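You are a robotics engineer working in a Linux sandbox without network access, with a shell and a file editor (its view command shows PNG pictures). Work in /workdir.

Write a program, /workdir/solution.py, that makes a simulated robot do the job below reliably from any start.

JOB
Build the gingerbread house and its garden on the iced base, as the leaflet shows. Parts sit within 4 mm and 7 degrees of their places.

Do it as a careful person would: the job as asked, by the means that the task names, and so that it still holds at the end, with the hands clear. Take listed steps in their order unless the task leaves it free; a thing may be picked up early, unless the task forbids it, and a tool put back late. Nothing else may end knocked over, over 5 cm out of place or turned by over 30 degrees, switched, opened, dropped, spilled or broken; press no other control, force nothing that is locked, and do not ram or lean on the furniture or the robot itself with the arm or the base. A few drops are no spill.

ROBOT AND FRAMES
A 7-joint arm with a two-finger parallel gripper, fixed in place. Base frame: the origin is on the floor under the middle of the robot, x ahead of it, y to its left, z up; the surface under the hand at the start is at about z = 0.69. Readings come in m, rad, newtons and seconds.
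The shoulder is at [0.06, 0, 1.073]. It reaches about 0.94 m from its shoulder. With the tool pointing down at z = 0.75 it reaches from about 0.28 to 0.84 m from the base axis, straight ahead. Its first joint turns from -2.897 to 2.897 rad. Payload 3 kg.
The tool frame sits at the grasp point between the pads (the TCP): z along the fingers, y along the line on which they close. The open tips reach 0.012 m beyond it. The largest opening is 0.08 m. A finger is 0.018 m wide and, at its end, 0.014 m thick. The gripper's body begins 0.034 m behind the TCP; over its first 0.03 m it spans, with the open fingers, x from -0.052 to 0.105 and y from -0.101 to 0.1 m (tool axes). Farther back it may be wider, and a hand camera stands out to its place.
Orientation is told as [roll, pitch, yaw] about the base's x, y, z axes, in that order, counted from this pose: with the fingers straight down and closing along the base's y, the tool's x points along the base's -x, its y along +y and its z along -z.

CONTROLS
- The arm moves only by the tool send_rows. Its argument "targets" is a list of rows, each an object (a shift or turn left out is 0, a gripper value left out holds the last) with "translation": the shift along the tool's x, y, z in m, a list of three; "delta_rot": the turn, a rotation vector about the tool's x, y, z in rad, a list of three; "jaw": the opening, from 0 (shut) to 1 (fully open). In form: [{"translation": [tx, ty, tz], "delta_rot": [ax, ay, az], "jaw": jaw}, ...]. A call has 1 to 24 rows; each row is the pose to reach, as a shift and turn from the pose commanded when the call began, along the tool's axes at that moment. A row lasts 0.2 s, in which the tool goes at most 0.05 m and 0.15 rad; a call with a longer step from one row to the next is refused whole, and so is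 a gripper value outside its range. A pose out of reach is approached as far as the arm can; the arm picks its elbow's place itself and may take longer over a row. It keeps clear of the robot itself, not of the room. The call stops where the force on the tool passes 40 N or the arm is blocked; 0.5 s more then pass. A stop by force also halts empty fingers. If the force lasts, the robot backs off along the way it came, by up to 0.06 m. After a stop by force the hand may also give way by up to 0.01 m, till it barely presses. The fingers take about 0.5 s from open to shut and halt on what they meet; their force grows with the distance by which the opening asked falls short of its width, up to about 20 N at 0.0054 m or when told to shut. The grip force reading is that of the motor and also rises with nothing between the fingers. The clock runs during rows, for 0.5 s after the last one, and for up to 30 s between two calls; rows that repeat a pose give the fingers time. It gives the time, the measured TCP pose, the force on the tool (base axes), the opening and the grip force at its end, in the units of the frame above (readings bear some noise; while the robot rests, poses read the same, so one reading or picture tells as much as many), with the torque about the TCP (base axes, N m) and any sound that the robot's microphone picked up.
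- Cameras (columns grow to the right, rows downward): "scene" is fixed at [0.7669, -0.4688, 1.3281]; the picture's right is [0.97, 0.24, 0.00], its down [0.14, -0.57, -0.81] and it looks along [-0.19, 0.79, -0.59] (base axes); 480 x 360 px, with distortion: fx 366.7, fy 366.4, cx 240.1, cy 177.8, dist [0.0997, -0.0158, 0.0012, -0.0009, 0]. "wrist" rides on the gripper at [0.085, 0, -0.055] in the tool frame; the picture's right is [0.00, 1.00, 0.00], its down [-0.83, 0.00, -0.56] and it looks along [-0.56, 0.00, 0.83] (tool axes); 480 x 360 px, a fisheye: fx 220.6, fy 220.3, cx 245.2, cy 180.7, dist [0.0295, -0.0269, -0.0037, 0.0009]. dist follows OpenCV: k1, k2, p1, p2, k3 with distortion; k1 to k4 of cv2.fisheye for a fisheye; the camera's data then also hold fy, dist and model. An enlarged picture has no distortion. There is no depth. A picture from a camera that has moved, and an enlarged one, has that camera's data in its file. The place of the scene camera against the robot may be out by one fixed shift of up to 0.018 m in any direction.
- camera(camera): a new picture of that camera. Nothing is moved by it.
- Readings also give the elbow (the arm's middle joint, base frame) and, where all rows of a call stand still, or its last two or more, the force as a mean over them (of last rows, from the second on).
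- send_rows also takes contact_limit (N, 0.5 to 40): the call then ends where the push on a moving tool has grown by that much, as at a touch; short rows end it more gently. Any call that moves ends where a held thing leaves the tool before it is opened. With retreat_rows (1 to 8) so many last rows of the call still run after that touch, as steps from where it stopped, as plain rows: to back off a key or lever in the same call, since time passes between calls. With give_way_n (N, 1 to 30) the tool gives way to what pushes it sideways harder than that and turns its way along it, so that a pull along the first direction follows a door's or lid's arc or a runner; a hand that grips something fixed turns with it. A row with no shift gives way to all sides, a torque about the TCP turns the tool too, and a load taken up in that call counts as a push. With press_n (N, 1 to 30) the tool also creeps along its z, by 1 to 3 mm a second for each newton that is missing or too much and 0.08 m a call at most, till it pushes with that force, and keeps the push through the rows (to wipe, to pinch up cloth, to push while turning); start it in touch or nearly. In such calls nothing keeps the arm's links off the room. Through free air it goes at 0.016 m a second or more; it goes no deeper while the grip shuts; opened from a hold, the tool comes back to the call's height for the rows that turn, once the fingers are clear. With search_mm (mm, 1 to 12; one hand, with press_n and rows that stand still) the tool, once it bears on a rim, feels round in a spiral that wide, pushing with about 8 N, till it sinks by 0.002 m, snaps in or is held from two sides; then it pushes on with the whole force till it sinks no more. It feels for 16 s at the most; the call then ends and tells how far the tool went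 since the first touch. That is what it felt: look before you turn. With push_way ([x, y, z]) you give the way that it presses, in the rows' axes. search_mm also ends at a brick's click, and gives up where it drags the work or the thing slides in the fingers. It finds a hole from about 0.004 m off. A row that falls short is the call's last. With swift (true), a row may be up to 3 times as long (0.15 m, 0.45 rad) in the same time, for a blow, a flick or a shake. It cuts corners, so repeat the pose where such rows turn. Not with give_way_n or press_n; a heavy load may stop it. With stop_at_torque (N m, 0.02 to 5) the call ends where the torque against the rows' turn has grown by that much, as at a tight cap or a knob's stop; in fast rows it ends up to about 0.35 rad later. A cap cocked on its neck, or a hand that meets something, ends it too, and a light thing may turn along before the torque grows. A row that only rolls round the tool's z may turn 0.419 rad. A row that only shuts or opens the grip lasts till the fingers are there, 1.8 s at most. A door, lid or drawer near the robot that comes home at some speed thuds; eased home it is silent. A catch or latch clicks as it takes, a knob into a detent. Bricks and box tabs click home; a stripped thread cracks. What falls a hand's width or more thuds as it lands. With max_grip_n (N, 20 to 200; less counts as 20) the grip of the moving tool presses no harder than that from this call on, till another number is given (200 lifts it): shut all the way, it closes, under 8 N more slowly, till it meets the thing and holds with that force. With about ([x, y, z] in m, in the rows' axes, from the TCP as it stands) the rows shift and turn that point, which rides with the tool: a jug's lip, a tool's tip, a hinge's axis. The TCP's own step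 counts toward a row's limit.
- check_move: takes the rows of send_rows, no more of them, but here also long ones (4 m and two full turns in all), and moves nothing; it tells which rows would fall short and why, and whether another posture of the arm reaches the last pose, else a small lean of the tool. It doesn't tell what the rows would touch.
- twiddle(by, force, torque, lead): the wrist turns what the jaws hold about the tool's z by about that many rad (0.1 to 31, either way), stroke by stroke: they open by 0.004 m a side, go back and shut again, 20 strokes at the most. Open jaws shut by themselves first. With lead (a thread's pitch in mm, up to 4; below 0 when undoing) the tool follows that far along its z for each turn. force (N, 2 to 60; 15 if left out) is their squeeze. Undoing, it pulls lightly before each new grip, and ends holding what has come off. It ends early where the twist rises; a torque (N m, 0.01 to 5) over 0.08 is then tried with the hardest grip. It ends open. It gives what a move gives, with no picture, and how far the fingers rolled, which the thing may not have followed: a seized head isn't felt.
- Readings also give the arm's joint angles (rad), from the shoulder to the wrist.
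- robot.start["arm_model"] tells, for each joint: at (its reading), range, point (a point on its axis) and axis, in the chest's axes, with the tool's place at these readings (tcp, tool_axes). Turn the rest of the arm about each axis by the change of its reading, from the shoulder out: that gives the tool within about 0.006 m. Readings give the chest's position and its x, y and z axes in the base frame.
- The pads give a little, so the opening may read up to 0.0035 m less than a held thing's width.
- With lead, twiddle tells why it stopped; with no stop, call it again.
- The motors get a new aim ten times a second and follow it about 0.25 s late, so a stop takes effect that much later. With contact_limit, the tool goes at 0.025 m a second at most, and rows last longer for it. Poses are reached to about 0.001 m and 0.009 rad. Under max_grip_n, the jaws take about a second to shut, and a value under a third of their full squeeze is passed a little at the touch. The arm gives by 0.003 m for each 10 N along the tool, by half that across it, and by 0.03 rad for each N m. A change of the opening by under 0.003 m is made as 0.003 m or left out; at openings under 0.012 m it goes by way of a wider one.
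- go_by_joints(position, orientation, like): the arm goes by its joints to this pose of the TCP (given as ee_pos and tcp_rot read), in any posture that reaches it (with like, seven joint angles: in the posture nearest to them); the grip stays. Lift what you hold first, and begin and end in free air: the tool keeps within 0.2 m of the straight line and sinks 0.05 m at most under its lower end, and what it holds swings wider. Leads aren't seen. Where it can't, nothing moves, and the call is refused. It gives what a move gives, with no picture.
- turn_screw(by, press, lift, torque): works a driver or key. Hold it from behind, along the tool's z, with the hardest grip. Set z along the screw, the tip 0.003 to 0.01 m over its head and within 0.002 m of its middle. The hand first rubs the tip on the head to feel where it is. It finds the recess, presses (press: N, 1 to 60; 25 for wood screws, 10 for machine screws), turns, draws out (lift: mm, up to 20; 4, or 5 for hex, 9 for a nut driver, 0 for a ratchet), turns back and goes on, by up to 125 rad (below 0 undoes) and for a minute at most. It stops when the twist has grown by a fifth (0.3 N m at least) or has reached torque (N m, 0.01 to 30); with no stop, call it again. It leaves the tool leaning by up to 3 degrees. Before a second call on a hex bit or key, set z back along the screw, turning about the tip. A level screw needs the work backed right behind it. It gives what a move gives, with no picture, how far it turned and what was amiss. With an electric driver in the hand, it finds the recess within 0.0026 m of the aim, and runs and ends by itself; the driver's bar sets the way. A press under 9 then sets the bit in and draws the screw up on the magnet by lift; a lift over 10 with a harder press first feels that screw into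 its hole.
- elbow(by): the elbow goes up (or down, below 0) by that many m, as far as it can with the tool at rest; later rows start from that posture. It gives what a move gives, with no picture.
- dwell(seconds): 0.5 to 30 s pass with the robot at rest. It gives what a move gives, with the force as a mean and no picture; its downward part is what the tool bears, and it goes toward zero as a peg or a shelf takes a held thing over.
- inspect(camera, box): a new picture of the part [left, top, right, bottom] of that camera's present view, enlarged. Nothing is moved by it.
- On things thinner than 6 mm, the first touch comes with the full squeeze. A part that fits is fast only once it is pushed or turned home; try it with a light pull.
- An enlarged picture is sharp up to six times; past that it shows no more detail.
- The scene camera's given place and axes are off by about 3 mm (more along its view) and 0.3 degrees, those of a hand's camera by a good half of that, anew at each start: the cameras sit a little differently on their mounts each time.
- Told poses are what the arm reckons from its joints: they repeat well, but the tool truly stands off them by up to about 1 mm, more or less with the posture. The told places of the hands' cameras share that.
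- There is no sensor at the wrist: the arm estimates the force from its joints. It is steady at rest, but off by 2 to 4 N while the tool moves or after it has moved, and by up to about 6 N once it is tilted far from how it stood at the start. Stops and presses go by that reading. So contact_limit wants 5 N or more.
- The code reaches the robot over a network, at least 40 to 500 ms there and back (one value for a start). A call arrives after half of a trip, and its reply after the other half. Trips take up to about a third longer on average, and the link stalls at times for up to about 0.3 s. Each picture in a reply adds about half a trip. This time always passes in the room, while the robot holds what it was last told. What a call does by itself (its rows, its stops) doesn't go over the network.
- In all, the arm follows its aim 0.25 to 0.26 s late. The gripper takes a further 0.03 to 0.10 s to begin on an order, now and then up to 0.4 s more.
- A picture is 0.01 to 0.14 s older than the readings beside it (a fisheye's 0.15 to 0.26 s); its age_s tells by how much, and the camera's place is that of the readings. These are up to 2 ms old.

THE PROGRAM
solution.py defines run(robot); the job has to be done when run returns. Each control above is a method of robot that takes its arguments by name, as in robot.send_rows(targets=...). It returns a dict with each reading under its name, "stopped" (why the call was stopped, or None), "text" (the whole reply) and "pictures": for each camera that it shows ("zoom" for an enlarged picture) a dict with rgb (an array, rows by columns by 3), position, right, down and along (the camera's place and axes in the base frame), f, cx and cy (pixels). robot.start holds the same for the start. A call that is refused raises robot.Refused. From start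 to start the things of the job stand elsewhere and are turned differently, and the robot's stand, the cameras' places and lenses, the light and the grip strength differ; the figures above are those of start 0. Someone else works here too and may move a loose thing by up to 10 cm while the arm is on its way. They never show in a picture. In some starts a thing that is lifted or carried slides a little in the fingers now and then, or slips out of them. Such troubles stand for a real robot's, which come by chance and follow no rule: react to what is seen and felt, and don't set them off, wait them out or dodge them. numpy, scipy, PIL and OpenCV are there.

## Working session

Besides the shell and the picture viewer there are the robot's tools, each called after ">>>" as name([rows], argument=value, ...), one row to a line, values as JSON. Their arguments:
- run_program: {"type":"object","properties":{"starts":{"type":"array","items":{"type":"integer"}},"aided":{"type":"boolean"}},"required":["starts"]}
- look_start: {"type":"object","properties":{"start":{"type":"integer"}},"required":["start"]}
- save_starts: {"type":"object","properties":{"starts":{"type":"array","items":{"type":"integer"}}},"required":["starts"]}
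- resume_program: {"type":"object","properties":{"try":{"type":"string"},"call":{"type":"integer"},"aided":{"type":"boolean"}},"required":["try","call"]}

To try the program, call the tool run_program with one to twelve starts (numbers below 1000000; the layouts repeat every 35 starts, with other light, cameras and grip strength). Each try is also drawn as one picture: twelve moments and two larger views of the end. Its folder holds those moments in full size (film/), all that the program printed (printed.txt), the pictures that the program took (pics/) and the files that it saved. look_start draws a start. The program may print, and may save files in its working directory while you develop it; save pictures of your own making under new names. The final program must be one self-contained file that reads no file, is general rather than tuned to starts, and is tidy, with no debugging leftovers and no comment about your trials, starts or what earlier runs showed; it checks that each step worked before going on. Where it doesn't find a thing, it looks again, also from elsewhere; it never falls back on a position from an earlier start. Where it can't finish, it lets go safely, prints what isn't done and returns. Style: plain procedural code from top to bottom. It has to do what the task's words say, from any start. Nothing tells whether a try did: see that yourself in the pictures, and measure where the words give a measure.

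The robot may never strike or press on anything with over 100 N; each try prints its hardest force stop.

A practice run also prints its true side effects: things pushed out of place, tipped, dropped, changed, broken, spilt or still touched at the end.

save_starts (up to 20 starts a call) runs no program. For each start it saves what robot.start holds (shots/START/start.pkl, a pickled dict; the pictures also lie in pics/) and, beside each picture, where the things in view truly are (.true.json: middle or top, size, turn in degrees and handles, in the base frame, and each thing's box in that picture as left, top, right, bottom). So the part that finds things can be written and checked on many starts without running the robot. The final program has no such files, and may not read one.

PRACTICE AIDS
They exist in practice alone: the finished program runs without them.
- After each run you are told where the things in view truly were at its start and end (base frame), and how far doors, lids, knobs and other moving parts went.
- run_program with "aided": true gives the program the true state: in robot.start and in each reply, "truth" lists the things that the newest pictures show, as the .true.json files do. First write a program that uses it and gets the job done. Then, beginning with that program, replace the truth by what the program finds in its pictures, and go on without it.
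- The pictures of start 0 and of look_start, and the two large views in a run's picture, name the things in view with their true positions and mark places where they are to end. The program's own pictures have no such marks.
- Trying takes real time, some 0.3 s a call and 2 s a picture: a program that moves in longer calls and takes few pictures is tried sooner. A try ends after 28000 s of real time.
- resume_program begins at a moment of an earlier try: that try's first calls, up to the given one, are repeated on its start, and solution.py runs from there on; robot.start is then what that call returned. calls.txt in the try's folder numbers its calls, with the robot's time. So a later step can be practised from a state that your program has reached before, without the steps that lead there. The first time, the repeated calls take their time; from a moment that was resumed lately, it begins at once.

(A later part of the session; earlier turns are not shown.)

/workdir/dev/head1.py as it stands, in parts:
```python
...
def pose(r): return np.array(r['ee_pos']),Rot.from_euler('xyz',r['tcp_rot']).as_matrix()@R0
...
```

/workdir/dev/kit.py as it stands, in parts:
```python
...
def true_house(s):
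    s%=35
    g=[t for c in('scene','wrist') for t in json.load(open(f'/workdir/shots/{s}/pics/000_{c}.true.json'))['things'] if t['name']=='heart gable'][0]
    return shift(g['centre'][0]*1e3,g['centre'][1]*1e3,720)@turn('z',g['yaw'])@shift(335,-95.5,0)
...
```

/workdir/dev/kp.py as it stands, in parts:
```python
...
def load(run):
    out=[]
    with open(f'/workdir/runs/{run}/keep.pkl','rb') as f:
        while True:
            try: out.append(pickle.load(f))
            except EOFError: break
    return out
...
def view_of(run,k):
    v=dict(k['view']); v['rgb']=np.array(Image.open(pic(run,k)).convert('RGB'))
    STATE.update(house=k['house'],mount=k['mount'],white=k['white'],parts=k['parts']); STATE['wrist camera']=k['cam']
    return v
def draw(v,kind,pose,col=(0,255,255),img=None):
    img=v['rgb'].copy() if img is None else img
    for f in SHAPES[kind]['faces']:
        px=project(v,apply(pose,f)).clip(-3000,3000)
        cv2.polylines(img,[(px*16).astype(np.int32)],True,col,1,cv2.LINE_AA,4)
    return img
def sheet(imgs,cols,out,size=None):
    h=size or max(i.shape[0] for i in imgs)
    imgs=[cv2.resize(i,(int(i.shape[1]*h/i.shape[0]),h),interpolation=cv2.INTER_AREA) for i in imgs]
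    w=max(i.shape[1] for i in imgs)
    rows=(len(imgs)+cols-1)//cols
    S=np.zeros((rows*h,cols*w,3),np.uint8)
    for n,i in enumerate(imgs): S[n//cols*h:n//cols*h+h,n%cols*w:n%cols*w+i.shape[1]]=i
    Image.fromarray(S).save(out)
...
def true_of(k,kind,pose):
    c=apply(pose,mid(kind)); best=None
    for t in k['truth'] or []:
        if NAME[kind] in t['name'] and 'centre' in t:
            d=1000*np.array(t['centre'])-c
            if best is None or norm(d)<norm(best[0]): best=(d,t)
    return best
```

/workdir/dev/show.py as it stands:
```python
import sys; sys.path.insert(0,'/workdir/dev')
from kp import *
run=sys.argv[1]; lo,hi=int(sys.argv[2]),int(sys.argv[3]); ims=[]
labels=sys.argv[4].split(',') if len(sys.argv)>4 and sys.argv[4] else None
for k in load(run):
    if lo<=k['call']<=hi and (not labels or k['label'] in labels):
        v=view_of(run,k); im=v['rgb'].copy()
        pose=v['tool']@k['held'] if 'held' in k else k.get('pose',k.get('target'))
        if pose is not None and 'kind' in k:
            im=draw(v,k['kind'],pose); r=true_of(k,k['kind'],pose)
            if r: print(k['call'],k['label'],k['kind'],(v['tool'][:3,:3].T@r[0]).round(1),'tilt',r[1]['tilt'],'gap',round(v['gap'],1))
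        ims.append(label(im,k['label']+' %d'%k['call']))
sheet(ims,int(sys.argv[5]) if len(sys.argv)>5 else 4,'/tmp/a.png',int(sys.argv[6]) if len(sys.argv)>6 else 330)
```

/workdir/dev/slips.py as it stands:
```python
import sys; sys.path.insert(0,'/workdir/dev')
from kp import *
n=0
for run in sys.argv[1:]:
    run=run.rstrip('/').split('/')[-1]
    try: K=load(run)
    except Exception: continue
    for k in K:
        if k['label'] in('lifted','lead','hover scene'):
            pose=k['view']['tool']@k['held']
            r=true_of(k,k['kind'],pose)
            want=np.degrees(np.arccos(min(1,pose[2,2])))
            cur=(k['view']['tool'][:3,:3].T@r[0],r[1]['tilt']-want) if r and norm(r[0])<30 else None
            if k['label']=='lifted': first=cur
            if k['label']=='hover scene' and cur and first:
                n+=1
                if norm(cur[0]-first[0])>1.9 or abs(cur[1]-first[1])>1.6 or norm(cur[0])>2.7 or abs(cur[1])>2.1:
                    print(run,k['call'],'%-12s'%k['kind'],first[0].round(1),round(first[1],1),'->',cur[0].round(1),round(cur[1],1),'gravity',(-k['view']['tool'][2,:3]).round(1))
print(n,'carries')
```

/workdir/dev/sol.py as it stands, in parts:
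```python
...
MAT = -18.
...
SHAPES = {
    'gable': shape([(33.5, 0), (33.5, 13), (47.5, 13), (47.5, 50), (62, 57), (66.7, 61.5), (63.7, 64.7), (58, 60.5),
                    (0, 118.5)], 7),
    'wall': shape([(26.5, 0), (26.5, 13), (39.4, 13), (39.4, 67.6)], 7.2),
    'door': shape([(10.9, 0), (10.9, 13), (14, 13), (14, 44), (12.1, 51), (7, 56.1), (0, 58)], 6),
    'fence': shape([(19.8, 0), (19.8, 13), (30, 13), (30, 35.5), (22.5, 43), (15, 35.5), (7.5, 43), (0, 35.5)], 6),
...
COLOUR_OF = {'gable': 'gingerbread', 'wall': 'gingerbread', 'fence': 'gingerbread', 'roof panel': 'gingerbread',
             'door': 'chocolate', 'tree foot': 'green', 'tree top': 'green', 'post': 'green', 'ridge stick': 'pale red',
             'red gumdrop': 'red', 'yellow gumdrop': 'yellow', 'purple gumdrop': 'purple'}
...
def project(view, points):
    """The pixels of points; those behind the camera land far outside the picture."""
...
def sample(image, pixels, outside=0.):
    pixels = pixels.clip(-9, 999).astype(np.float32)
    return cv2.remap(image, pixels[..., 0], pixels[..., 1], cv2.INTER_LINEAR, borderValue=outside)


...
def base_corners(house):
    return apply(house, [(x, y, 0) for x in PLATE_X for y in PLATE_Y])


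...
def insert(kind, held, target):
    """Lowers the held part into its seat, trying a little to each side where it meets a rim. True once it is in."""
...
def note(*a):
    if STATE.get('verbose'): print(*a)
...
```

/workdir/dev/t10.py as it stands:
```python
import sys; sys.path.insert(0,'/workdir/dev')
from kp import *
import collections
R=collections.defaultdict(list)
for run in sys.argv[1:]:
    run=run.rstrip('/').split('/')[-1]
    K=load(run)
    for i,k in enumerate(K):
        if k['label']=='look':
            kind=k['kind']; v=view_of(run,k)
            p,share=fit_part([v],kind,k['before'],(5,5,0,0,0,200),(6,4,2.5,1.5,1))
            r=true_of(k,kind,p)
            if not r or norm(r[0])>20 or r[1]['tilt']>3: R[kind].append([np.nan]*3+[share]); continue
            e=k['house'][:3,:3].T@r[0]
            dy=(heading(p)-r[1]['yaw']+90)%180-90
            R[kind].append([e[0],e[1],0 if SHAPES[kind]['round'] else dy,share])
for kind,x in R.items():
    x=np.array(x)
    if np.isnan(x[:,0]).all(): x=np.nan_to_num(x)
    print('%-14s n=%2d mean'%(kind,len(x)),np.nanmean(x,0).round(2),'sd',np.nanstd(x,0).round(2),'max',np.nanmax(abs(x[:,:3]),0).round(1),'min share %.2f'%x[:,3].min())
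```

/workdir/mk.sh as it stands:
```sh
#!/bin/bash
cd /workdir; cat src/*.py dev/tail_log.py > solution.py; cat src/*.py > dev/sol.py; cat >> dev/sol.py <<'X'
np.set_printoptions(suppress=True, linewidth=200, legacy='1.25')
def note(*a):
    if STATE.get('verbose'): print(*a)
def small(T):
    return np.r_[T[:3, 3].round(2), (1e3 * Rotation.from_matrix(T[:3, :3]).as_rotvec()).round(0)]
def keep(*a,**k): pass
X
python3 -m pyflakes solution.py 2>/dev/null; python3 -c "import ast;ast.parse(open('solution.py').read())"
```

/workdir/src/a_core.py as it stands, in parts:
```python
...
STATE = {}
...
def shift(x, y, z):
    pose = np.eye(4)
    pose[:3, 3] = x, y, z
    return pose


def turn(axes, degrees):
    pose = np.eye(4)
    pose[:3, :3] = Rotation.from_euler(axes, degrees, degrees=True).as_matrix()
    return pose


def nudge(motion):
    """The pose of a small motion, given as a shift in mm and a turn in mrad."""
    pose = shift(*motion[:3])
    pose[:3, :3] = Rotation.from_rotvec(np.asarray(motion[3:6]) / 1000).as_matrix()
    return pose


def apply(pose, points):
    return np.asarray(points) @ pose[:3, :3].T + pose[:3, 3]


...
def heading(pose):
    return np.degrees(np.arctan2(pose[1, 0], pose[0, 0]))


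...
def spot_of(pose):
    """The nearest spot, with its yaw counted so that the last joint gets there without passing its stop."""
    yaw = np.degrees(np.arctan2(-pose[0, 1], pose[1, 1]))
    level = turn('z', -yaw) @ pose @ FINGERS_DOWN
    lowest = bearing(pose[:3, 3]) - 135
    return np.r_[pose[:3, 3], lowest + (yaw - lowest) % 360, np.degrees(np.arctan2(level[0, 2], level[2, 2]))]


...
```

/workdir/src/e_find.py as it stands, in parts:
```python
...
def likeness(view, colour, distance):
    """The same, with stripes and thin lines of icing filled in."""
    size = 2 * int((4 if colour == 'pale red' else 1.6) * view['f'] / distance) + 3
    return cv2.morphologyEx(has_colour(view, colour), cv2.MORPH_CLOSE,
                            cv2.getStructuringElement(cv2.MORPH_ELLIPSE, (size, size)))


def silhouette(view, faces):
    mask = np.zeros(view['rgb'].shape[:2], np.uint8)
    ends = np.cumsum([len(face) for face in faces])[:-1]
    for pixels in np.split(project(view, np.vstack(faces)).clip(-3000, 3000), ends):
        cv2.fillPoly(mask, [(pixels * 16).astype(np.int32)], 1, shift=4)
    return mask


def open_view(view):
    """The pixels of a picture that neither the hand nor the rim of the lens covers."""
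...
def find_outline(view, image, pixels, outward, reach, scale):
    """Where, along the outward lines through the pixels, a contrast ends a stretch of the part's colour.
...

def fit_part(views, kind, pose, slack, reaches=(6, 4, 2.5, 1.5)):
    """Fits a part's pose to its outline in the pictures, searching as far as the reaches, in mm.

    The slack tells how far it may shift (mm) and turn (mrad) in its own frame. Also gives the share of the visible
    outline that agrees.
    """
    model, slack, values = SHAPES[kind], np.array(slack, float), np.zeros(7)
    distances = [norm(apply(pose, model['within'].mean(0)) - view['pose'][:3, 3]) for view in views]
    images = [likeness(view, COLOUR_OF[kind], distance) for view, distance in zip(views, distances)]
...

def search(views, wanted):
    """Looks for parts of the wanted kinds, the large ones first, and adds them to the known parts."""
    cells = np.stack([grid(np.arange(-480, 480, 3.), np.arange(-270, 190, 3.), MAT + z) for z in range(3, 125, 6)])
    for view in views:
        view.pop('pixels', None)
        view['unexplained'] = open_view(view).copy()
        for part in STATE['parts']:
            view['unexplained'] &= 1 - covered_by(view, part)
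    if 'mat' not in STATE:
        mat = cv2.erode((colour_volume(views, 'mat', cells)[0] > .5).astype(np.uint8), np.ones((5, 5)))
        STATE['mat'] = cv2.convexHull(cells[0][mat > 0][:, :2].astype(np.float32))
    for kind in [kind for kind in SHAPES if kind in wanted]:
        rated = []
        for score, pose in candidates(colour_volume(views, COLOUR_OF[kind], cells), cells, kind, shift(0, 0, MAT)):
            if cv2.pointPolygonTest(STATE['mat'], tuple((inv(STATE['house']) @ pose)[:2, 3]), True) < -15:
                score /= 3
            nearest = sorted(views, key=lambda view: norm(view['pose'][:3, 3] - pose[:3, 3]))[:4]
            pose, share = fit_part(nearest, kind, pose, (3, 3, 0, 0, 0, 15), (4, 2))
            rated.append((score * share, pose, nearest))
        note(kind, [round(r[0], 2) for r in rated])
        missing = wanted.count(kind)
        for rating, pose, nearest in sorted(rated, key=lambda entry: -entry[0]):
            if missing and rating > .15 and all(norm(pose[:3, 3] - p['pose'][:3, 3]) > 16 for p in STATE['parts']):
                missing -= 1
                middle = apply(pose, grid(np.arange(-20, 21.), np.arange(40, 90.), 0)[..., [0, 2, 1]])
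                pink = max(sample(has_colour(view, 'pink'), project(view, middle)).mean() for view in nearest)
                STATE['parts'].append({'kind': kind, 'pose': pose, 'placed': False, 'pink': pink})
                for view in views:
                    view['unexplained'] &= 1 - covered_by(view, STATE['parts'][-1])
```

View /tmp/a.png

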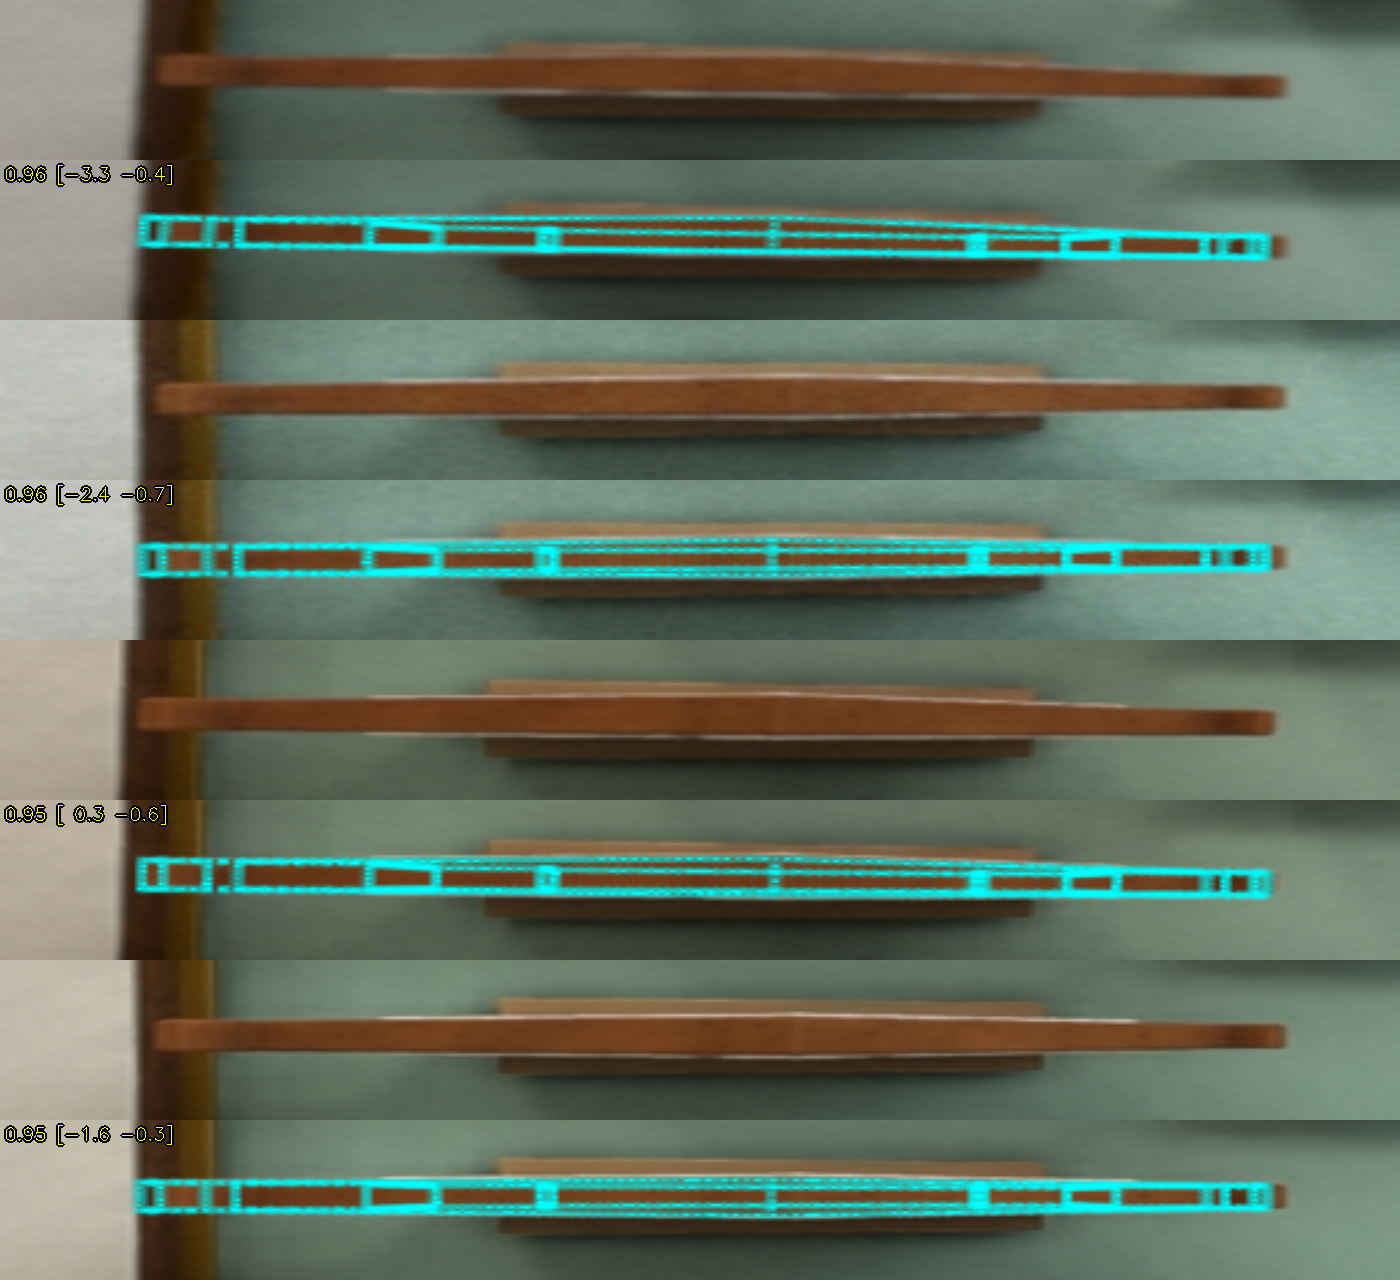

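```bash
cd /workdir && python3 dev/show.py 013_start0 0 9999 lead 7 240 >/dev/null; cp /tmp/a.png /tmp/b.png; python3 dev/show.py 013_start0 0 9999 'hover scene' 6 200 > /dev/null
```

```text
(no output)
```

View /tmp/b.png

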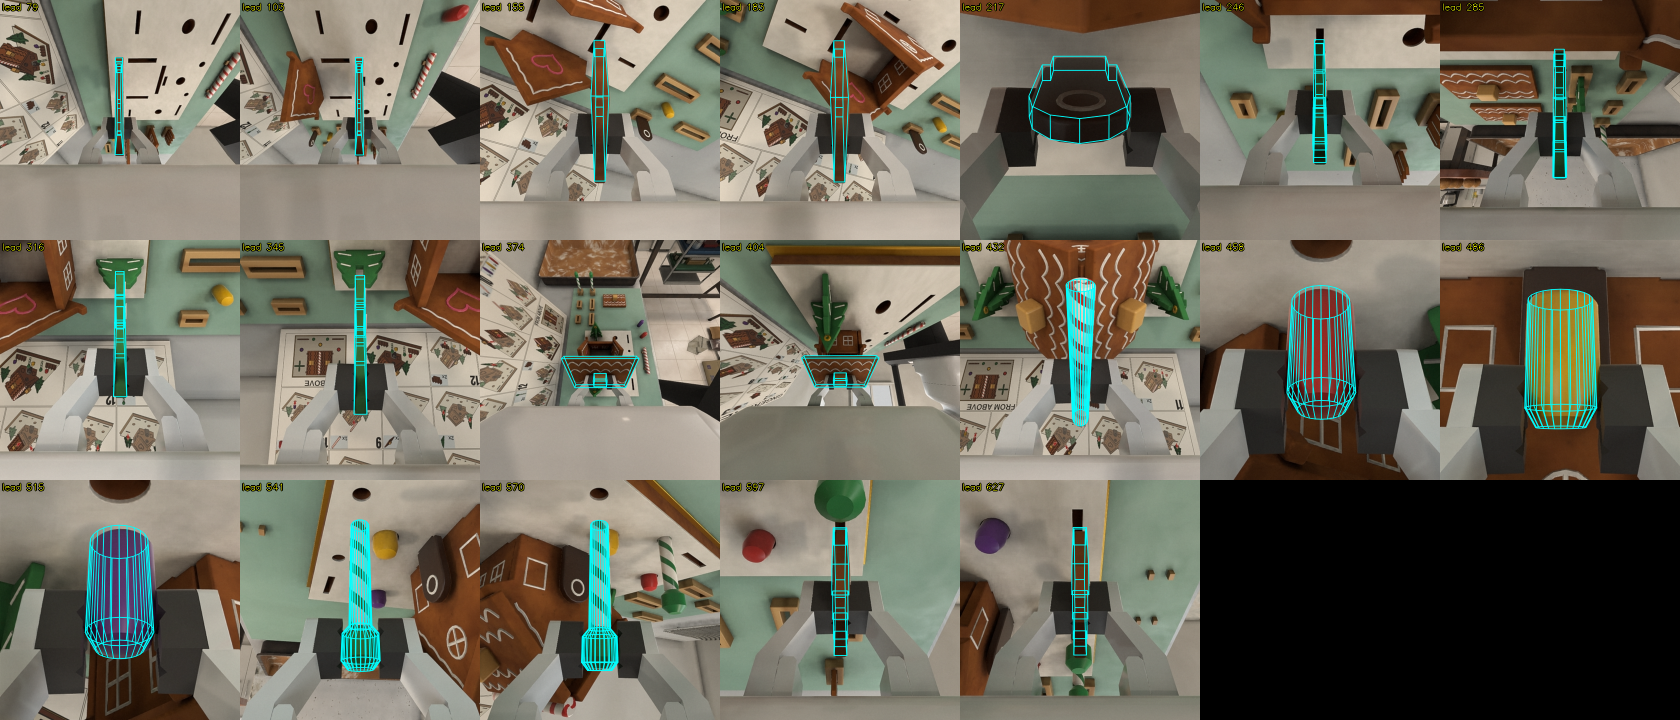

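View /tmp/a.png

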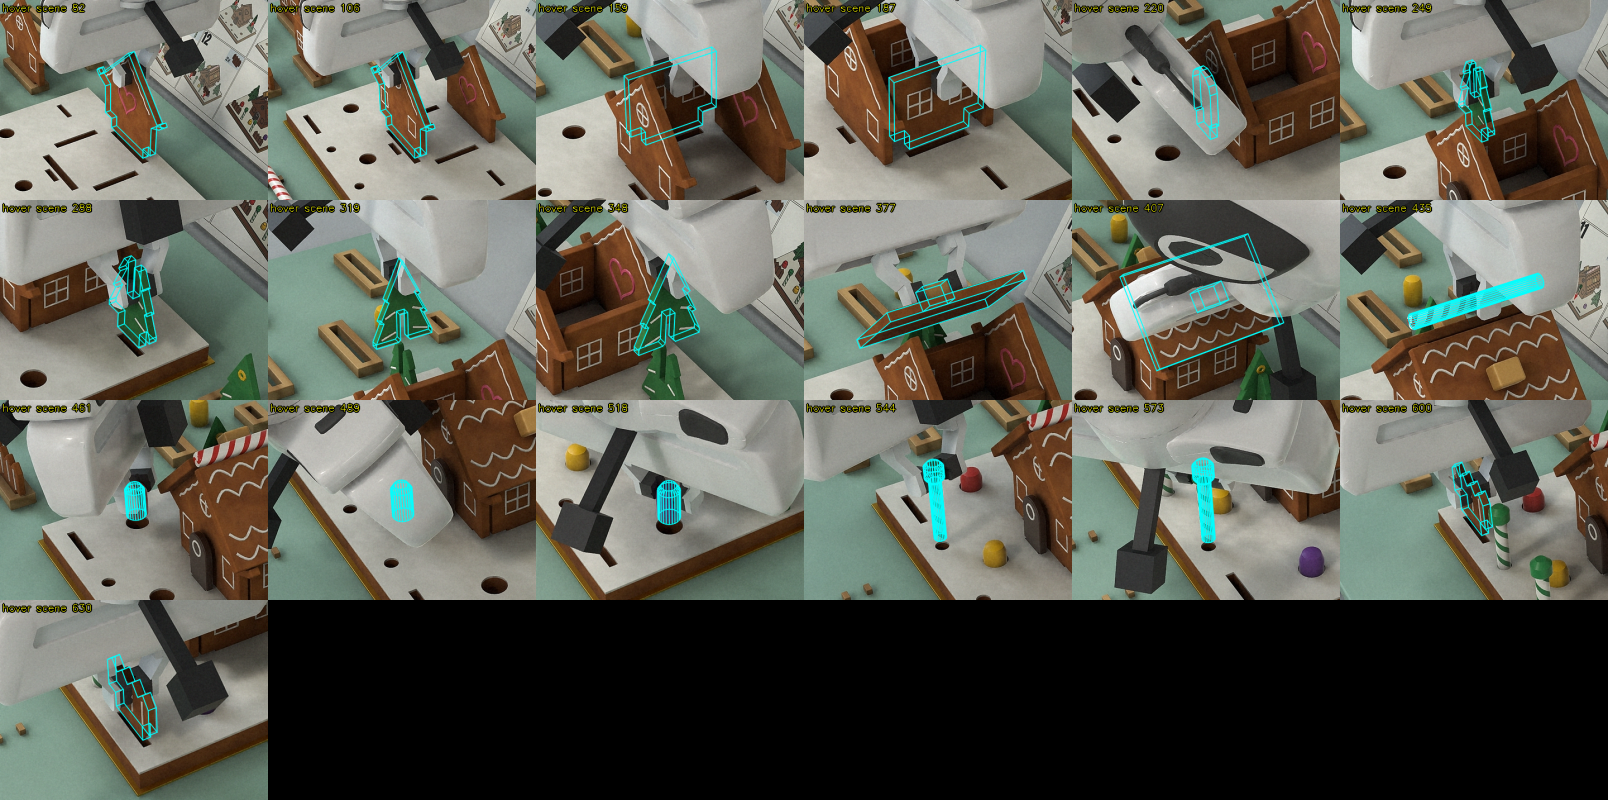

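```bash
cd /workdir && python3 dev/slips.py runs/012* runs/013*; grep -n "=====\|insert\|LOST\|#" runs/013_start5/log.txt | cut -c1-150 | head -40
```

```text
012_start0 127 wall         [ 2.3  0.6 -0.8] -0.1 -> [ 2.2  0.  -0.6] 1.6 gravity [-0. -0.  1.]
012_start0 532 roof panel   [ 0.5  0.4 -0.2] -0.1 -> [2.5 0.8 2.4] -4.3 gravity [0.7 0.  0.7]
012_start1 326 roof panel   [ 1.2 -0.   0.5] -0.0 -> [ 2.  -0.   2.2] -1.9 gravity [0.7 0.  0.7]
013_start13 104 gable        [-2.  -0.6 -0.9] -0.1 -> [-2.5  0.3 -1.9] -0.1 gravity [-0.  0.  1.]
013_start3 573 post         [ 1.2  1.  -1.9] -0.0 -> [-0.3 -0.5 -0.6] 0.6 gravity [ 0.2 -0.   1. ]
013_start3 601 post         [ 0.7  1.1 -1.4] 0.8 -> [-1.2 -0.8 -1.8] 0.4 gravity [0.5 0.  0.9]
013_start5 197 tree foot    [-1.3 -0.1  1.2] -0.3 -> [-1.5  0.1  9.1] -0.5 gravity [0. 0. 1.]
144 carries
13:===== heart gable 0 63.6
20:  #81 send_rows: stopped in row 4: the force on the tool changed by as much a {}
23:===== window gable 0 97.3
24:===== left wall 0 99.0
25:===== right wall 0 100.2
26:===== door 0 103.4
31:  #98 send_rows: stopped in row 6: the force on the tool passed its limit at  {'stops so far': '1, the hardest at 46 N'}
32:===== door 1 116.0
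34:  #100 check: would fall short: row 6, 7 (row 6: joint 7 at its end (1 is at the shoulder); short by 0.033 m and 2.094 rad; another po
36:  #101 check: would fall short: row 6, 7 (row 6: joint 7 at its end (1 is at the shoulder); short by 0.036 m and 2.077 rad; another po
38:  #102 check: would fall short: row 6, 7 (row 6: joint 7 at its end (1 is at the shoulder); short by 0.033 m and 2.094 rad; another po
40:  #103 check: would fall short: row 6, 7 (row 6: joint 7 at its end (1 is at the shoulder); short by 0.037 m and 2.077 rad; another po
42:  #104 check: would fall short: row 6, 7 (row 6: joint 7 at its end (1 is at the shoulder); short by 0.037 m and 2.147 rad; another po
44:  #105 check: would fall short: row 6, 7 (row 6: joint 2, 7 at its end (1 is at the shoulder); short by 0.039 m and 2.129 rad; another
46:  #106 check: would fall short: row 6, 7 (row 6: joint 2, 7 at its end (1 is at the shoulder); short by 0.035 m and 2.147 rad; another
48:  #107 check: would fall short: row 6, 7 (row 6: joint 7 at its end (1 is at the shoulder); short by 0.032 m and 2.007 rad; another po
50:  #108 check: would fall short: row 6, 7 (row 6: joint 7 at its end (1 is at the shoulder); short by 0.032 m and 2.007 rad; another po
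52:  #109 check: would fall short: row 6, 7 (row 6: joint 2, 7 at its end (1 is at the shoulder); short by 0.039 m and 2.164 rad; another
56:  #114 check: would fall short: row 3 (row 3: joint 7 at its end (1 is at the shoulder); short by 0.023 m and 1.431 rad; another postu
57:  #115 check: would fall short: row 3 (row 3: joint 2, 7 at its end (1 is at the shoulder); short by 0.02 m and 1.658 rad; another pos
58:  #116 check: would fall short: row 3 (row 3: joint 2, 7 at its end (1 is at the shoulder); short by 0.028 m and 1.902 rad; another po
59:  #117 check: would fall short: row 3 (row 3: joint 7 at its end (1 is at the shoulder); short by 0.05 m and 2.234 rad; another postur
60:  #118 check: would fall short: row 3 (row 3: joint 7 at its end (1 is at the shoulder); short by 0.071 m and 2.443 rad; another postu
61:  #119 check: would fall short: row 3 (row 3: joint 7 at its end (1 is at the shoulder); short by 0.095 m and 2.635 rad; another postu
63:===== door 2 148.7
68:===== left tree foot 0 201.6
76:  #202 send_rows: stopped in row 10: the force on the tool changed by as much  {'stops so far': '1, the hardest at 46 N'}
77:insert (0, 0) [ 0.29 -0.32  8.94 -9.   -4.   -3.  ] True [0.0, 0.7, 1.3] [-0.23, -0.14, 0.05] 5.4
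78:  #208 send_rows: stopped in row 7: the force on the tool changed by as much a {'stops so far': '1, the hardest at 46 N'}
79:insert (0, 1) [-0.4   1.07  8.94 -2.   -0.   -2.  ] True [1.2, 1.2, 0.8] [-0.04, -0.04, -0.06] 5.4
80:  #212 send_rows: stopped in row 7: the force on the tool changed by as much a {'stops so far': '1, the hardest at 46 N'}
81:insert (0, -1) [ 0.25 -1.31  8.94  0.   -0.   -3.  ] True [0.1, 0.2, 0.5] [-0.08, 0.0, -0.1] 5.4
82:  #218 send_rows: stopped in row 6: the force on the tool changed by as much a {'stops so far': '1, the hardest at 46 N'}
83:insert (1.5, 0) [ 1.83 -0.29  8.94  2.   -2.   -3.  ] True [1.5, -1.2, 0.2] [-0.1, -0.12, 0.05] 5.4
84:  #223 send_rows: stopped in row 5: the force on the tool changed by as much a {'stops so far': '1, the hardest at 46 N'}
85:insert (-1.5, 0) [ -1.45  -0.18   9.34  -6.   -12.    -1.  ] True [-1.1, 2.0, -1.2] [0.09, 0.21, -0.04] 5.4
86:  #227 send_rows: stopped in row 5: the force on the tool changed by as much a {'stops so far': '1, the hardest at 46 N'}
87:insert (3, 0) [ 3.54  0.12  8.95  6.    2.   -3.  ] True [2.6, -1.2, 1.0] [-0.18, -0.02, 0.11] 5.4
88:  #231 send_rows: stopped in row 7: the force on the tool changed by as much a {'stops so far': '1, the hardest at 46 N'}
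89:insert (-3, 0) [ -3.14  -0.61   9.24   0.   -12.    -1.  ] True [-2.5, 2.1, 1.7] [0.15, 0.07, 0.1] 5.4
```

```bash
cd /workdir && for s in 2 4 6 12 13; do echo "--- $s"; sed -n '/===== door 0/,/===== left tree top/p' runs/013_start$s/log.txt | grep -v "^plan" | cut -c1-230 | awk '/check:/{n++; if(n>2) next} {print}' | head -12; done
```

```text
--- 2
===== door 0 267.4
look 0.56 [ 0.02  0.86  0.    0.   -0.   88.  ]
spots [463. 455. 740. 226.  30.] [490. 193. 745. 225.  30.]
grip [-0.2   0.78 -0.19  1.    1.    2.  ] 26.9 18.5 [1.5, -0.1, 1.1] [0.44, 0.812, 0.284, 1.89, -2.112, 0.115, -1.264]
carried True 26.9 [-0.677, 0.731, 0.782, 2.354, -2.566, 0.152, -1.499]
hover True [ 0.52  0.12 20.7   2.    1.    2.  ] [2.5, -0.2, 0.6]
insert (0, 0) [-0.56  0.19 -0.33 -4.    4.    1.  ] False [5.4, 1.9, 5.1] [-0.1, 0.1, 0.23] 26.9
base [ 0.16  0.51  0.   -0.    0.    0.  ] 330 330
===== left tree foot 0 316.8
  #230 check: would fall short: row 1, 2, 3, 4, 5, 6 (row 1: joint 5, 6 at its end (1 is at the shoulder); short by 0.078 m and 0.401 
  #231 check: would fall short: row 1, 2, 3, 4, 5, 6 (row 1: joint 5, 6 at its end (1 is at the shoulder); short by 0.079 m and 0.401 
===== right tree foot 0 318.4
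--- 4
===== door 0 320.0
look 0.57 [ 0.25  1.04  0.   -0.   -0.   76.  ]
spots [597. -55. 739. 180.  30.] [ 432. -260.  744.  180.   30.]
grip [-0.29  0.13  0.15 -7.   -3.    3.  ] 26.700000000000003 17.9 [1.1, 0.0, 0.6] [-0.913, 0.838, 0.628, 2.115, -2.33, 0.257, -1.407]
carried True 26.700000000000003 [-1.756, 0.773, 0.747, 2.334, -2.499, 0.016, -1.859]
hover True [-0.25  0.2  20.84 -2.   -1.   -4.  ] [-1.9, -1.5, -0.6]
insert (0, 0) [ 0.24  0.28 -0.36 -2.   -1.   -4.  ] False [-0.8, -1.7, 3.2] [0.14, 0.2, 0.15] 26.700000000000003
base [-0.09 -0.45  0.   -0.    0.   -0.  ] 331 331
===== left tree foot 0 372.4
  #209 check: would fall short: row 1, 2, 3, 4, 5, 6 (row 1: joint 5, 6 at its end (1 is at the shoulder); short by 0.076 m and 0.384 
  #210 check: would fall short: row 1, 2, 3, 4, 5, 6 (row 1: joint 5, 6 at its end (1 is at the shoulder); short by 0.077 m and 0.384 
===== right tree foot 0 374.9
--- 6
===== door 0 295.4
look 0.7 [-0.36  0.81  0.    0.    0.   79.  ]
spots [463. 455. 740. 225.  30.] [490. 193. 745. 225.  30.]
grip [ 0.05 -0.3  -0.13  3.    0.    4.  ] 25.9 18.9 [0.8, -2.1, 2.2] [0.14, 0.906, 0.597, 1.95, -2.053, 0.307, -1.511]
carried True 25.9 [-0.728, 0.764, 0.812, 2.368, -2.491, 0.178, -1.611]
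hover True [ 0.94 -0.06 20.52  2.   -4.   -2.  ] [-2.4, -0.2, 0.5]
  #220 send_rows: stopped in row 6: the force on the tool changed by as much a {}
insert (0, 0) [ 0.62  0.01 12.84  0.   -3.   -2.  ] True [-0.9, -0.4, 4.3] [-0.39, -0.09, -0.08] 25.9
insert (0, 1) [-0.24  0.34 -0.37  1.   -2.   -2.  ] False [-0.7, -1.8, 5.8] [-0.24, -0.15, 0.02] 25.9
base [ 1.19  0.93  0.   -0.    0.    1.  ] 309 309
===== left tree foot 0 351.2
  #230 check: would fall short: row 1, 2, 3, 4, 5, 6 (row 1: joint 5, 6 at its end (1 is at the shoulder); short by 0.076 m and 0.384 
--- 12
===== door 0 282.0
look 0.64 [ 0.19  1.47  0.    0.   -0.   89.  ]
spots [426. 631. 740. 226.  30.] [454. 370. 745. 225.  30.]
grip [-0.77  0.08 -1.   -1.   -2.    5.  ] 26.599999999999998 17.3 [1.1, 2.3, 1.5] [0.906, 0.976, 0.07, 1.592, -1.141, 0.138, -1.897]
carried True 26.599999999999998 [0.159, 0.614, 0.449, 2.185, -2.452, 0.152, -1.021]
hover True [ 0.61 -0.16 20.93  0.   -1.   -5.  ] [1.5, 0.0, 1.1]
insert (0, 0) [ 0.01 -0.16 -0.34 -2.   -2.   -4.  ] False [1.3, 0.5, 2.3] [-0.09, 0.09, 0.27] 26.599999999999998
base [-0.13  0.14  0.    0.   -0.    0.  ] 323 323
===== left tree foot 0 331.5
  #234 check: would fall short: row 1, 2, 3, 4, 5, 6 (row 1: joint 5, 6 at its end (1 is at the shoulder); short by 0.112 m and 0.576 
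  #235 check: would fall short: row 1, 2, 3, 4, 5, 6 (row 1: joint 5, 6 at its end (1 is at the shoulder); short by 0.113 m and 0.576 
===== right tree foot 0 333.4
--- 13
===== door 0 307.7
look 0.56 [ 0.57  1.62  0.    0.   -0.   83.  ]
spots [533. 454. 739. 225.  30.] [560. 193. 744. 225.  30.]
grip [-0.19 -1.1  -0.27 -6.    1.   -2.  ] 26.599999999999998 20.9 [0.8, -0.7, 1.0] [0.496, 0.887, 0.131, 1.742, -1.775, -0.012, -1.599]
carried True 26.599999999999998 [0.171, 0.627, -0.056, 2.426, -0.796, -0.48, -2.978]
hover True [-0.82  0.25 19.74 -1.    4.   -5.  ] [0.7, -1.3, -0.6]
insert (0, 0) [ 0.26  0.23  0.49 -5.    3.   -3.  ] False [0.1, 0.0, 2.9] [0.05, 0.14, 0.22] 26.4
base [-0.41  0.14  0.    0.    0.    1.  ] 308 308
===== left tree foot 0 360.2
look 1.0 [-1.32 -2.59  0.   -0.   -0.    3.  ]
spots [822. 173. 749. 135.  -0.] [547. 321. 754. 135.  -0.]
grip [-0.17  0.18 -0.58 -2.    5.    7.  ] 5.3 21.8 [-2.2, 2.0, 1.1] [0.072, 1.276, 0.298, 0.878, -0.342, 1.025, -2.007]
```

```bash
cd /workdir && python3 - <<'E'
import pickle,numpy as np
d=pickle.load(open('shots/0/start.pkl','rb'))
print(d.keys()); print(d['arm_model']); print(d['text'][:600])
import sys; sys.path.insert(0,'dev')
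from kit import *
for s in range(20):
    try:
        H=true_house(s); print(s,H[:2,3].round(),round(heading(H)),end=' | ')
    except Exception as e: print(s,'?',end=' | ')
E
```

```text
dict_keys(['stopped', 'text', 'time_s', 'ee_pos', 'tcp_rot', 'force', 'ft_torque', 'width', 'grasp_force', 'joint angles', 'elbow', 'chest position', 'chest axes', 'pictures', 'arm_model'])
{'at': [1.00479, -0.51452, 0.01292, 2.72533, 0.00559, 0.92939, 1.01124], 'range': [[-2.86234, 2.86234], [-1.72788, 1.72788], [-2.86234, 2.86234], [0.10472, 3.03687], [-2.86234, 2.86234], [-0.57596, 3.12414], [-3.64774, 2.07694]], 'point': [[0.06, 0.0, 0.0], [0.06, 0.0, 0.0], [-0.0234, -0.1312, 0.2751], [0.0142, -0.0701, 0.3157], [0.2033, 0.2331, 0.1525], [0.2033, 0.2331, 0.1525], [0.2502, 0.3077, 0.0456]], 'axis': [[0.0, 0.0, 1.0], [-0.8441, 0.5362, 0.0], [-0.2639, -0.4153, 0.8706], [-0.85, 0.5268, -0.0063], [0.4257, 0.6798, -0.5972], [-0.8483, 0.5296, -0.0019], [0.0023, 0.0002, -1.0]], 'slides': [False, False, False, False, False, False, False], 'tcp': [0.2504, 0.3078, -0.0544], 'tool_axes': [[-1.0, -0.0014, -0.0023], [-0.0014, 1.0, 0.0002], [0.0023, 0.0002, -1.0]]}
time_s: 0.0
ee_pos: [0.2504, 0.3077, 1.0187]
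tcp_rot: [0.0, -0.002, 0.002]
force: [0.0, 0.0, 0.0]
ft_torque: [0.0, 0.0, 0.0]
width: 0.08
grasp_force: 0.1
joint angles: [1.005, -0.515, 0.012, 2.724, 0.005, 0.929, 1.011]
elbow: [0.0141, -0.0698, 1.389]
chest position: [-0.0001, 0.0, 1.0731]
chest axes: [[1.0, 0.0002, 0.0], [-0.0002, 1.0, 0.0], [0.0, 0.0, 1.0]]
0 [571. 275.] -45 | 1 [ 499. -310.] -90 | 2 [536. 240.] -45 | 3 [536. 311.] -45 | 4 [ 499. -260.] -90 | 5 [571. 275.] -45 | 6 [536. 240.] -45 | 7 [ 499. -260.] -90 | 8 [607. 169.] -45 | 9 [ 204. -501.] -135 | 10 [571. 275.] -45 | 11 [571. 346.] -45 | 12 [501. 417.] -45 | 13 [607. 240.] -45 | 14 [571. 275.] -45 | 15 [571. 275.] -45 | 16 [571. 275.] -45 | 17 [571. 204.] -45 | 18 [501. 275.] -45 | 19 [359. 417.] -45 | 
```

```bash
cd /workdir && python3 - <<'E'
s=open('src/e_find.py').read()
a=s.index('def fit_part(views'); b=s.index('def search(views')
new='''def clear_view(view, kind, others):
    """The pixels where an outline can be trusted: not on the hand, nor on something else of the same colour."""
    faces = [apply(other['pose'], face) for other in others if COLOUR_OF[other['kind']] == COLOUR_OF[kind]
             for face in SHAPES[other['kind']]['faces']]
    if COLOUR_OF[kind] == 'gingerbread':
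        corners = base_corners(STATE['house'])[[0, 1, 3, 2, 0]]
        rim = np.vstack([np.linspace(one, other, 9) for one, other in zip(corners, corners[1:])])
        faces += [np.array([one, other, other + [0, 0, MAT], one + [0, 0, MAT]]) for one, other in zip(rim, rim[1:])]
    return open_view(view) & (1 - cv2.dilate(silhouette(view, faces), np.ones((11, 11))) if faces else 1)


def outline_finder(view, kind, pose, others):
    """A function that pairs the points on a part's outline at some pose with the edges near them in a picture."""
    model = SHAPES[kind]
    distance = norm(apply(pose, model['within'].mean(0)) - view['pose'][:3, 3])
    image, mask = likeness(view, COLOUR_OF[kind], distance), clear_view(view, kind, others)

    def pairs(pose, reach):
        body = silhouette(view, [apply(pose, face) for face in model['faces']]).astype(np.float32)
        body = cv2.GaussianBlur(body, (0, 0), 1.5)
        pixels = project(view, apply(pose, model['edges']))
        slope = np.stack([sample(cv2.Sobel(body, -1, 1 - i, i), pixels[None])[0] for i in (0, 1)], 1)
        shown = (sample(body, pixels[None])[0] < .75) & (norm(slope, axis=1) > 1) & (sample(mask, pixels[None])[0] > 0)
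        outward = -slope[shown] / norm(slope[shown], axis=1, keepdims=True)
        if not shown.any():
            return model['edges'][shown], outward, outward, 0
        edges, good = find_outline(view, image, pixels[shown], outward, reach, view['f'] / distance)
        return model['edges'][shown][good], edges[good], outward[good], shown.sum()

    return pairs, view['f'] / distance


def fit_part(views, kind, pose, slack, reaches, others=(), pivot=np.eye(4)):
    """Fits a part's pose to its outline in the pictures, searching as far as the reaches, in mm.

    The slack tells how far it may shift (mm) and turn (mrad) at a pivot given in its own frame. Also gives the share
    of the visible outline that agrees.
    """
    finders, scales = zip(*[outline_finder(view, kind, pose, others) for view in views])
    values = np.zeros(7)

    def trial(values):
        return pose @ pivot @ nudge(values[:6] * slack) @ inv(pivot)

    def misses(values):
        at, bloat = trial(values), values[6] / 2
        return np.concatenate([((project(view, apply(at, points)) - edges) * outward).sum(1) + bloat
                               for view, (points, edges, outward, _) in zip(views, found)] + [2 * values])

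    for reach in reaches:
        found = [pairs(trial(values), reach) for pairs in finders]
        values = least_squares(misses, values, loss='soft_l1', f_scale=max(.7, .5 * np.mean(scales))).x
    agreeing = np.abs(misses(values)[:-7]) < max(1.5, .8 * np.mean(scales))
    return trial(values), agreeing.sum() / (1 + sum(entry[3] for entry in found))


def slid_pose(views, kind, pose, others):
    """Where a held part is, given that it may have slid down between the fingers and turned about their line."""
    pivot = inv(pose) @ shift(*views[0]['tool'][:3, 3]) @ turn('z', spot_of(views[0]['tool'])[3])
    finders = [outline_finder(view, kind, pose, others)[0] for view in views]

    def trial(slide, swing):
        return pose @ pivot @ shift(0, 0, -slide) @ turn('y', swing) @ inv(pivot)

    def support(guess):
        found = [pairs(trial(*guess), 1) for pairs in finders]
        return sum(len(points) - .5 * shown for points, _, _, shown in found) - guess[0] / 10 - abs(guess[1])

    slides = sorted(((slide, 0) for slide in range(0, 27, 2)), key=support)[-4:]
    best = max(((slide, swing) for slide, _ in slides + [(0, 0)] for swing in range(-9, 10, 3)), key=support)
    note('slide guess', best, round(support(best), 1), round(support((0, 0)), 1))
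    STATE['dbg'] = best, support(best), support((0, 0))
    return fit_part(views, kind, trial(*best), (.3, .2, 3, 0, 10, 0), (2.5, 1.5, 1), others, pivot)


'''
s=s[:a]+new+s[b:]
s=s.replace("(3, 3, 0, 0, 0, 15), (4, 2))","(3, 3, 0, 0, 0, 15), (4, 2), STATE['parts'])")
open('src/e_find.py','w').write(s)
E
./mk.sh
sed -i "s/(6,4,2.5,1.5,1))/(6,4,2.5,1.5,1),[q for q in k['parts'] if norm(q['pose'][:3,3]-k['before'][:3,3])>3])/" dev/t10.py
cat > dev/t15.py <<'E'
import sys,time; sys.path.insert(0,'/workdir/dev')
from kp import *
import collections
mode,S,TH=sys.argv[1],float(sys.argv[2]),float(sys.argv[3])
R=collections.defaultdict(list)
for run in sys.argv[4:]:
    run=run.rstrip('/').split('/')[-1]
    K=load(run)
    for i,k in enumerate(K):
        if k['label']==('lead' if mode=='lead' else 'hover'):
            vs=[view_of(run,k)]+([view_of(run,q) for q in K[i+1:i+2] if q['label']=='hover scene' and 'scene' in q['white']] if mode=='both' else [])
            T=k['view']['tool']; kind=k['kind']; pose=T@k['held']
            L=shift(*T[:3,3])@turn('z',spot_of(T)[3])
            guess=L@turn('y',-TH)@shift(0,0,S)@inv(L)@pose
            others=[q for q in k['parts']]
            others=[q for q in others if not(q['kind']==kind and q['placed'] and abs(q['pose'][2,3]-702)<3)]
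            p,share=slid_pose(vs,kind,guess,others)
            E=inv(L)@p@inv(pose)@L
            th=np.degrees(Rotation.from_matrix(E[:3,:3]).as_rotvec()[1]); foot=L[:3,:3].T@(p[:3,3]-pose[:3,3])
            R[kind].append([foot[0],foot[2],th,share])
            if abs(foot[0])>2 or abs(foot[2])>2.5: print(run,k['call'],kind,foot.round(1),round(th,1),round(share,2),STATE['dbg'])
for kind,x in R.items():
    x=np.array(x)
    print('%-14s n=%2d med'%(kind,len(x)),np.median(x,0).round(2),'sd',x.std(0).round(2),'min share %.2f'%x[:,3].min())
E
(python3 dev/t10.py $(cat dev/R13) | head -3) & time python3 dev/t15.py lead 0 0 runs/013_start{0,11,13,3}; wait
```

```text
013_start0 79 gable [ 9.5  0.4 -7.9] -5.7 0.97 ((6, -6), 56.4, 48.5)
013_start0 103 gable [ 9.7  0.2 -2. ] -5.9 0.98 ((2, -6), 50.8, 45.5)
013_start0 155 wall [ 0.   0.2 -5. ] -0.0 0.74 ((12, 0), 35.8, 35.0)
013_start0 246 tree foot [4.  0.3 1. ] -5.3 0.9 ((0, -6), 28.0, 27.0)
013_start0 374 roof panel [-0.9  0.3 -4.8] 3.3 0.84 ((6, 6), 58.900000000000006, 45.5)
013_start0 458 red gumdrop [ 2.8  0.1 -0.3] -5.0 0.93 ((0, 0), 36.5, 36.5)
013_start0 515 purple gumdrop [ 2.2  0.3 -0.2] -3.2 0.98 ((0, 0), 36.0, 36.0)
013_start0 627 fence [  1.4  -0.1 -10.5] -2.8 0.7 ((14, -3), 31.1, 17.0)
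013_start11 74 gable [14.5  0.2 -4.6] -8.7 0.98 ((4, -9), 52.6, 46.5)
013_start11 103 gable [14.5  0.3 -4. ] -8.8 0.99 ((4, -9), 55.099999999999994, 50.5)
013_start11 165 wall [  6.   -0.  -18.1] -6.3 0.63 ((24, -6), 30.1, 21.5)
013_start11 196 door [ 0.7 -0.1 -3.1] 1.5 0.99 ((2, 0), 40.3, 38.5)
013_start11 227 tree foot [4.8 0.6 0.8] -5.8 0.96 ((0, -6), 30.0, 24.0)
013_start11 361 roof panel [ -2.8   0.2 -12. ] 6.0 0.84 ((8, 6), 61.7, 11.5)
013_start11 418 ridge stick [ 0.  -0.3 -2.6] -0.0 0.16 ((6, 0), -36.6, -61.0)
013_start11 445 red gumdrop [ 3.4  0.4 -0.5] -5.8 0.98 ((0, -3), 29.5, 28.5)
013_start11 482 yellow gumdrop [2.8 0.2 0.1] 2.9 0.91 ((0, 3), 35.0, 33.5)
013_start11 513 purple gumdrop [ 2.8  0.5 -0.4] -4.4 0.98 ((0, 0), 32.0, 32.0)
013_start11 628 fence [  1.    0.5 -13. ] -2.4 0.77 ((18, -3), 33.2, 18.5)
013_start13 77 gable [ 0.4 -0.2 -2.9] -0.2 0.99 ((4, 0), 68.1, 65.0)
013_start13 101 gable [ 5.2 -0.2  2.7] -3.1 0.99 ((0, -3), 63.0, 53.5)
013_start13 176 wall [  0.    0.1 -15.3] -0.0 0.53 ((14, 0), 16.6, 9.5)
013_start13 209 door [ 0.6  0.3 -3. ] 1.3 0.97 ((2, 0), 40.3, 38.5)
013_start13 297 tree top [  0.    0.3 -20. ] -0.0 0.94 ((20, 0), 46.5, 29.0)
013_start13 360 roof panel [-1.6 -0.1 -4.2] 4.4 0.85 ((4, 6), 62.099999999999994, 58.0)
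013_start13 437 yellow gumdrop [2.7 0.5 0.8] -0.7 0.91 ((0, 0), 32.0, 32.0)
013_start13 466 purple gumdrop [ 2.9  0.4 -0.1] -5.1 0.99 ((0, 0), 35.5, 35.5)
013_start13 578 fence [ -0.3   0.4 -14.3] 0.4 0.88 ((16, 0), 41.4, 24.5)
013_start3 78 gable [ 5. -0. -8.] -3.1 0.98 ((10, -3), 61.0, 44.5)
013_start3 107 gable [ 9.7 -0.1 -3.8] -5.9 0.99 ((4, -6), 60.099999999999994, 50.0)
013_start3 173 wall [  0.4  -0.1 -10.9] -0.4 0.56 ((14, 0), 23.6, 21.5)
013_start3 487 yellow gumdrop [14.4  0.5 -1.1] -28.3 0.85 ((0, -9), 28.0, 19.0)
013_start3 625 fence [2.  0.2 0.4] -2.9 0.83 ((2, -3), 17.8, 15.0)
013_start3 653 fence [  0.    0.3 -12.6] 0.0 0.77 ((18, 0), 32.2, 18.0)
gable          n= 8 med [ 9.62 -3.88 -5.79  0.98] sd [4.54 3.19 2.75 0.01] min share 0.97
wall           n= 8 med [ 0.03 -2.25 -0.03  0.79] sd [1.98 7.46 2.09 0.15] min share 0.53
door           n= 4 med [ 0.83 -2.69  1.11  0.99] sd [0.24 0.33 0.27 0.01] min share 0.97
tree foot      n= 5 med [ 0.51  0.97 -0.2   0.96] sd [2.03 0.21 2.66 0.1 ] min share 0.70
tree top       n= 5 med [ 0.04 -0.24 -0.03  0.98] sd [0.07 8.03 0.05 0.02] min share 0.94
roof panel     n= 6 med [-0.46 -2.34  1.7   0.88] sd [1.08 4.17 2.47 0.03] min share 0.84
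ridge stick    n= 3 med [ 0.02 -1.11 -0.4   0.25] sd [0.06 0.79 0.32 0.05] min share 0.16
red gumdrop    n= 3 med [ 2.84 -0.46 -4.96  0.96] sd [0.59 0.06 1.23 0.02] min share 0.93
yellow gumdrop n= 4 med [ 2.74 -0.19  0.7   0.88] sd [ 5.29  0.71 12.96  0.06] min share 0.77
purple gumdrop n= 4 med [ 2.51 -0.13 -3.81  0.98] sd [0.59 0.45 0.91 0.01] min share 0.96
post           n= 8 med [ 0.12 -0.07 -0.02  0.74] sd [0.12 0.7  0.1  0.14] min share 0.52
fence          n= 8 med [ 0.58 -5.47 -1.31  0.83] sd [0.84 6.6  1.45 0.07] min share 0.70
gable          n=24 mean [-0.46 -0.09 -0.05  1.  ] sd [0.98 0.42 0.08 0.  ] max [3.1 1.1 0.2] min share 0.99
wall           n=24 mean [ 0.13  0.17 -0.04  0.99] sd [0.41 0.44 0.07 0.  ] max [0.9 1.  0.2] min share 0.99
door           n=12 mean [-0.23 -0.04  0.05  0.94] sd [0.66 0.47 0.13 0.04] max [1.5 1.  0.3] min share 0.86
real	0m18.816s
user	0m17.753s
sys	0m0.805s
```

```bash
cd /workdir && cat > /tmp/d.py <<'E'
import sys; sys.path.insert(0,'/workdir/dev')
from kp import *
ims=[]
for run in ['012_start1','012_start8','013_start13','013_start7','013_start4']:
    k=[k for k in load(run) if k['label']=='look' and k['kind']=='gable'][1]
    v=view_of(run,k); kind='gable'
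    oth=[q for q in k['parts'] if norm(q['pose'][:3,3]-k['before'][:3,3])>3]
    m=clear_view(v,kind,oth)
    out=[]
    for rs in [(6,),(6,4),(6,4,2.5),(6,4,2.5,1.5,1)]:
        p,share=fit_part([v],kind,k['before'],(5,5,0,0,0,200),rs,oth)
        r=true_of(k,kind,p); out.append(round((k['house'][:3,:3].T@r[0])[0],1))
    print(run,round((k['house'][:3,:3].T@true_of(k,kind,k['before'])[0])[0],1),out)
    im=v['rgb'].copy(); im[m==0,2]=200
    ims.append(draw(v,kind,p,img=im))
sheet(ims,3,'/tmp/a.png',480)
E
python3 /tmp/d.py
```

```text
012_start1 -3.6 [-3.0, -2.6, -2.3, -1.9]
012_start8 -1.4 [-1.0, -0.9, -0.9, -0.7]
013_start13 -4.5 [-3.6, -2.8, -2.3, -2.1]
013_start7 -3.0 [-3.9, -3.4, -3.2, -3.1]
013_start4 -2.6 [-2.0, -1.4, -1.0, -0.5]
```

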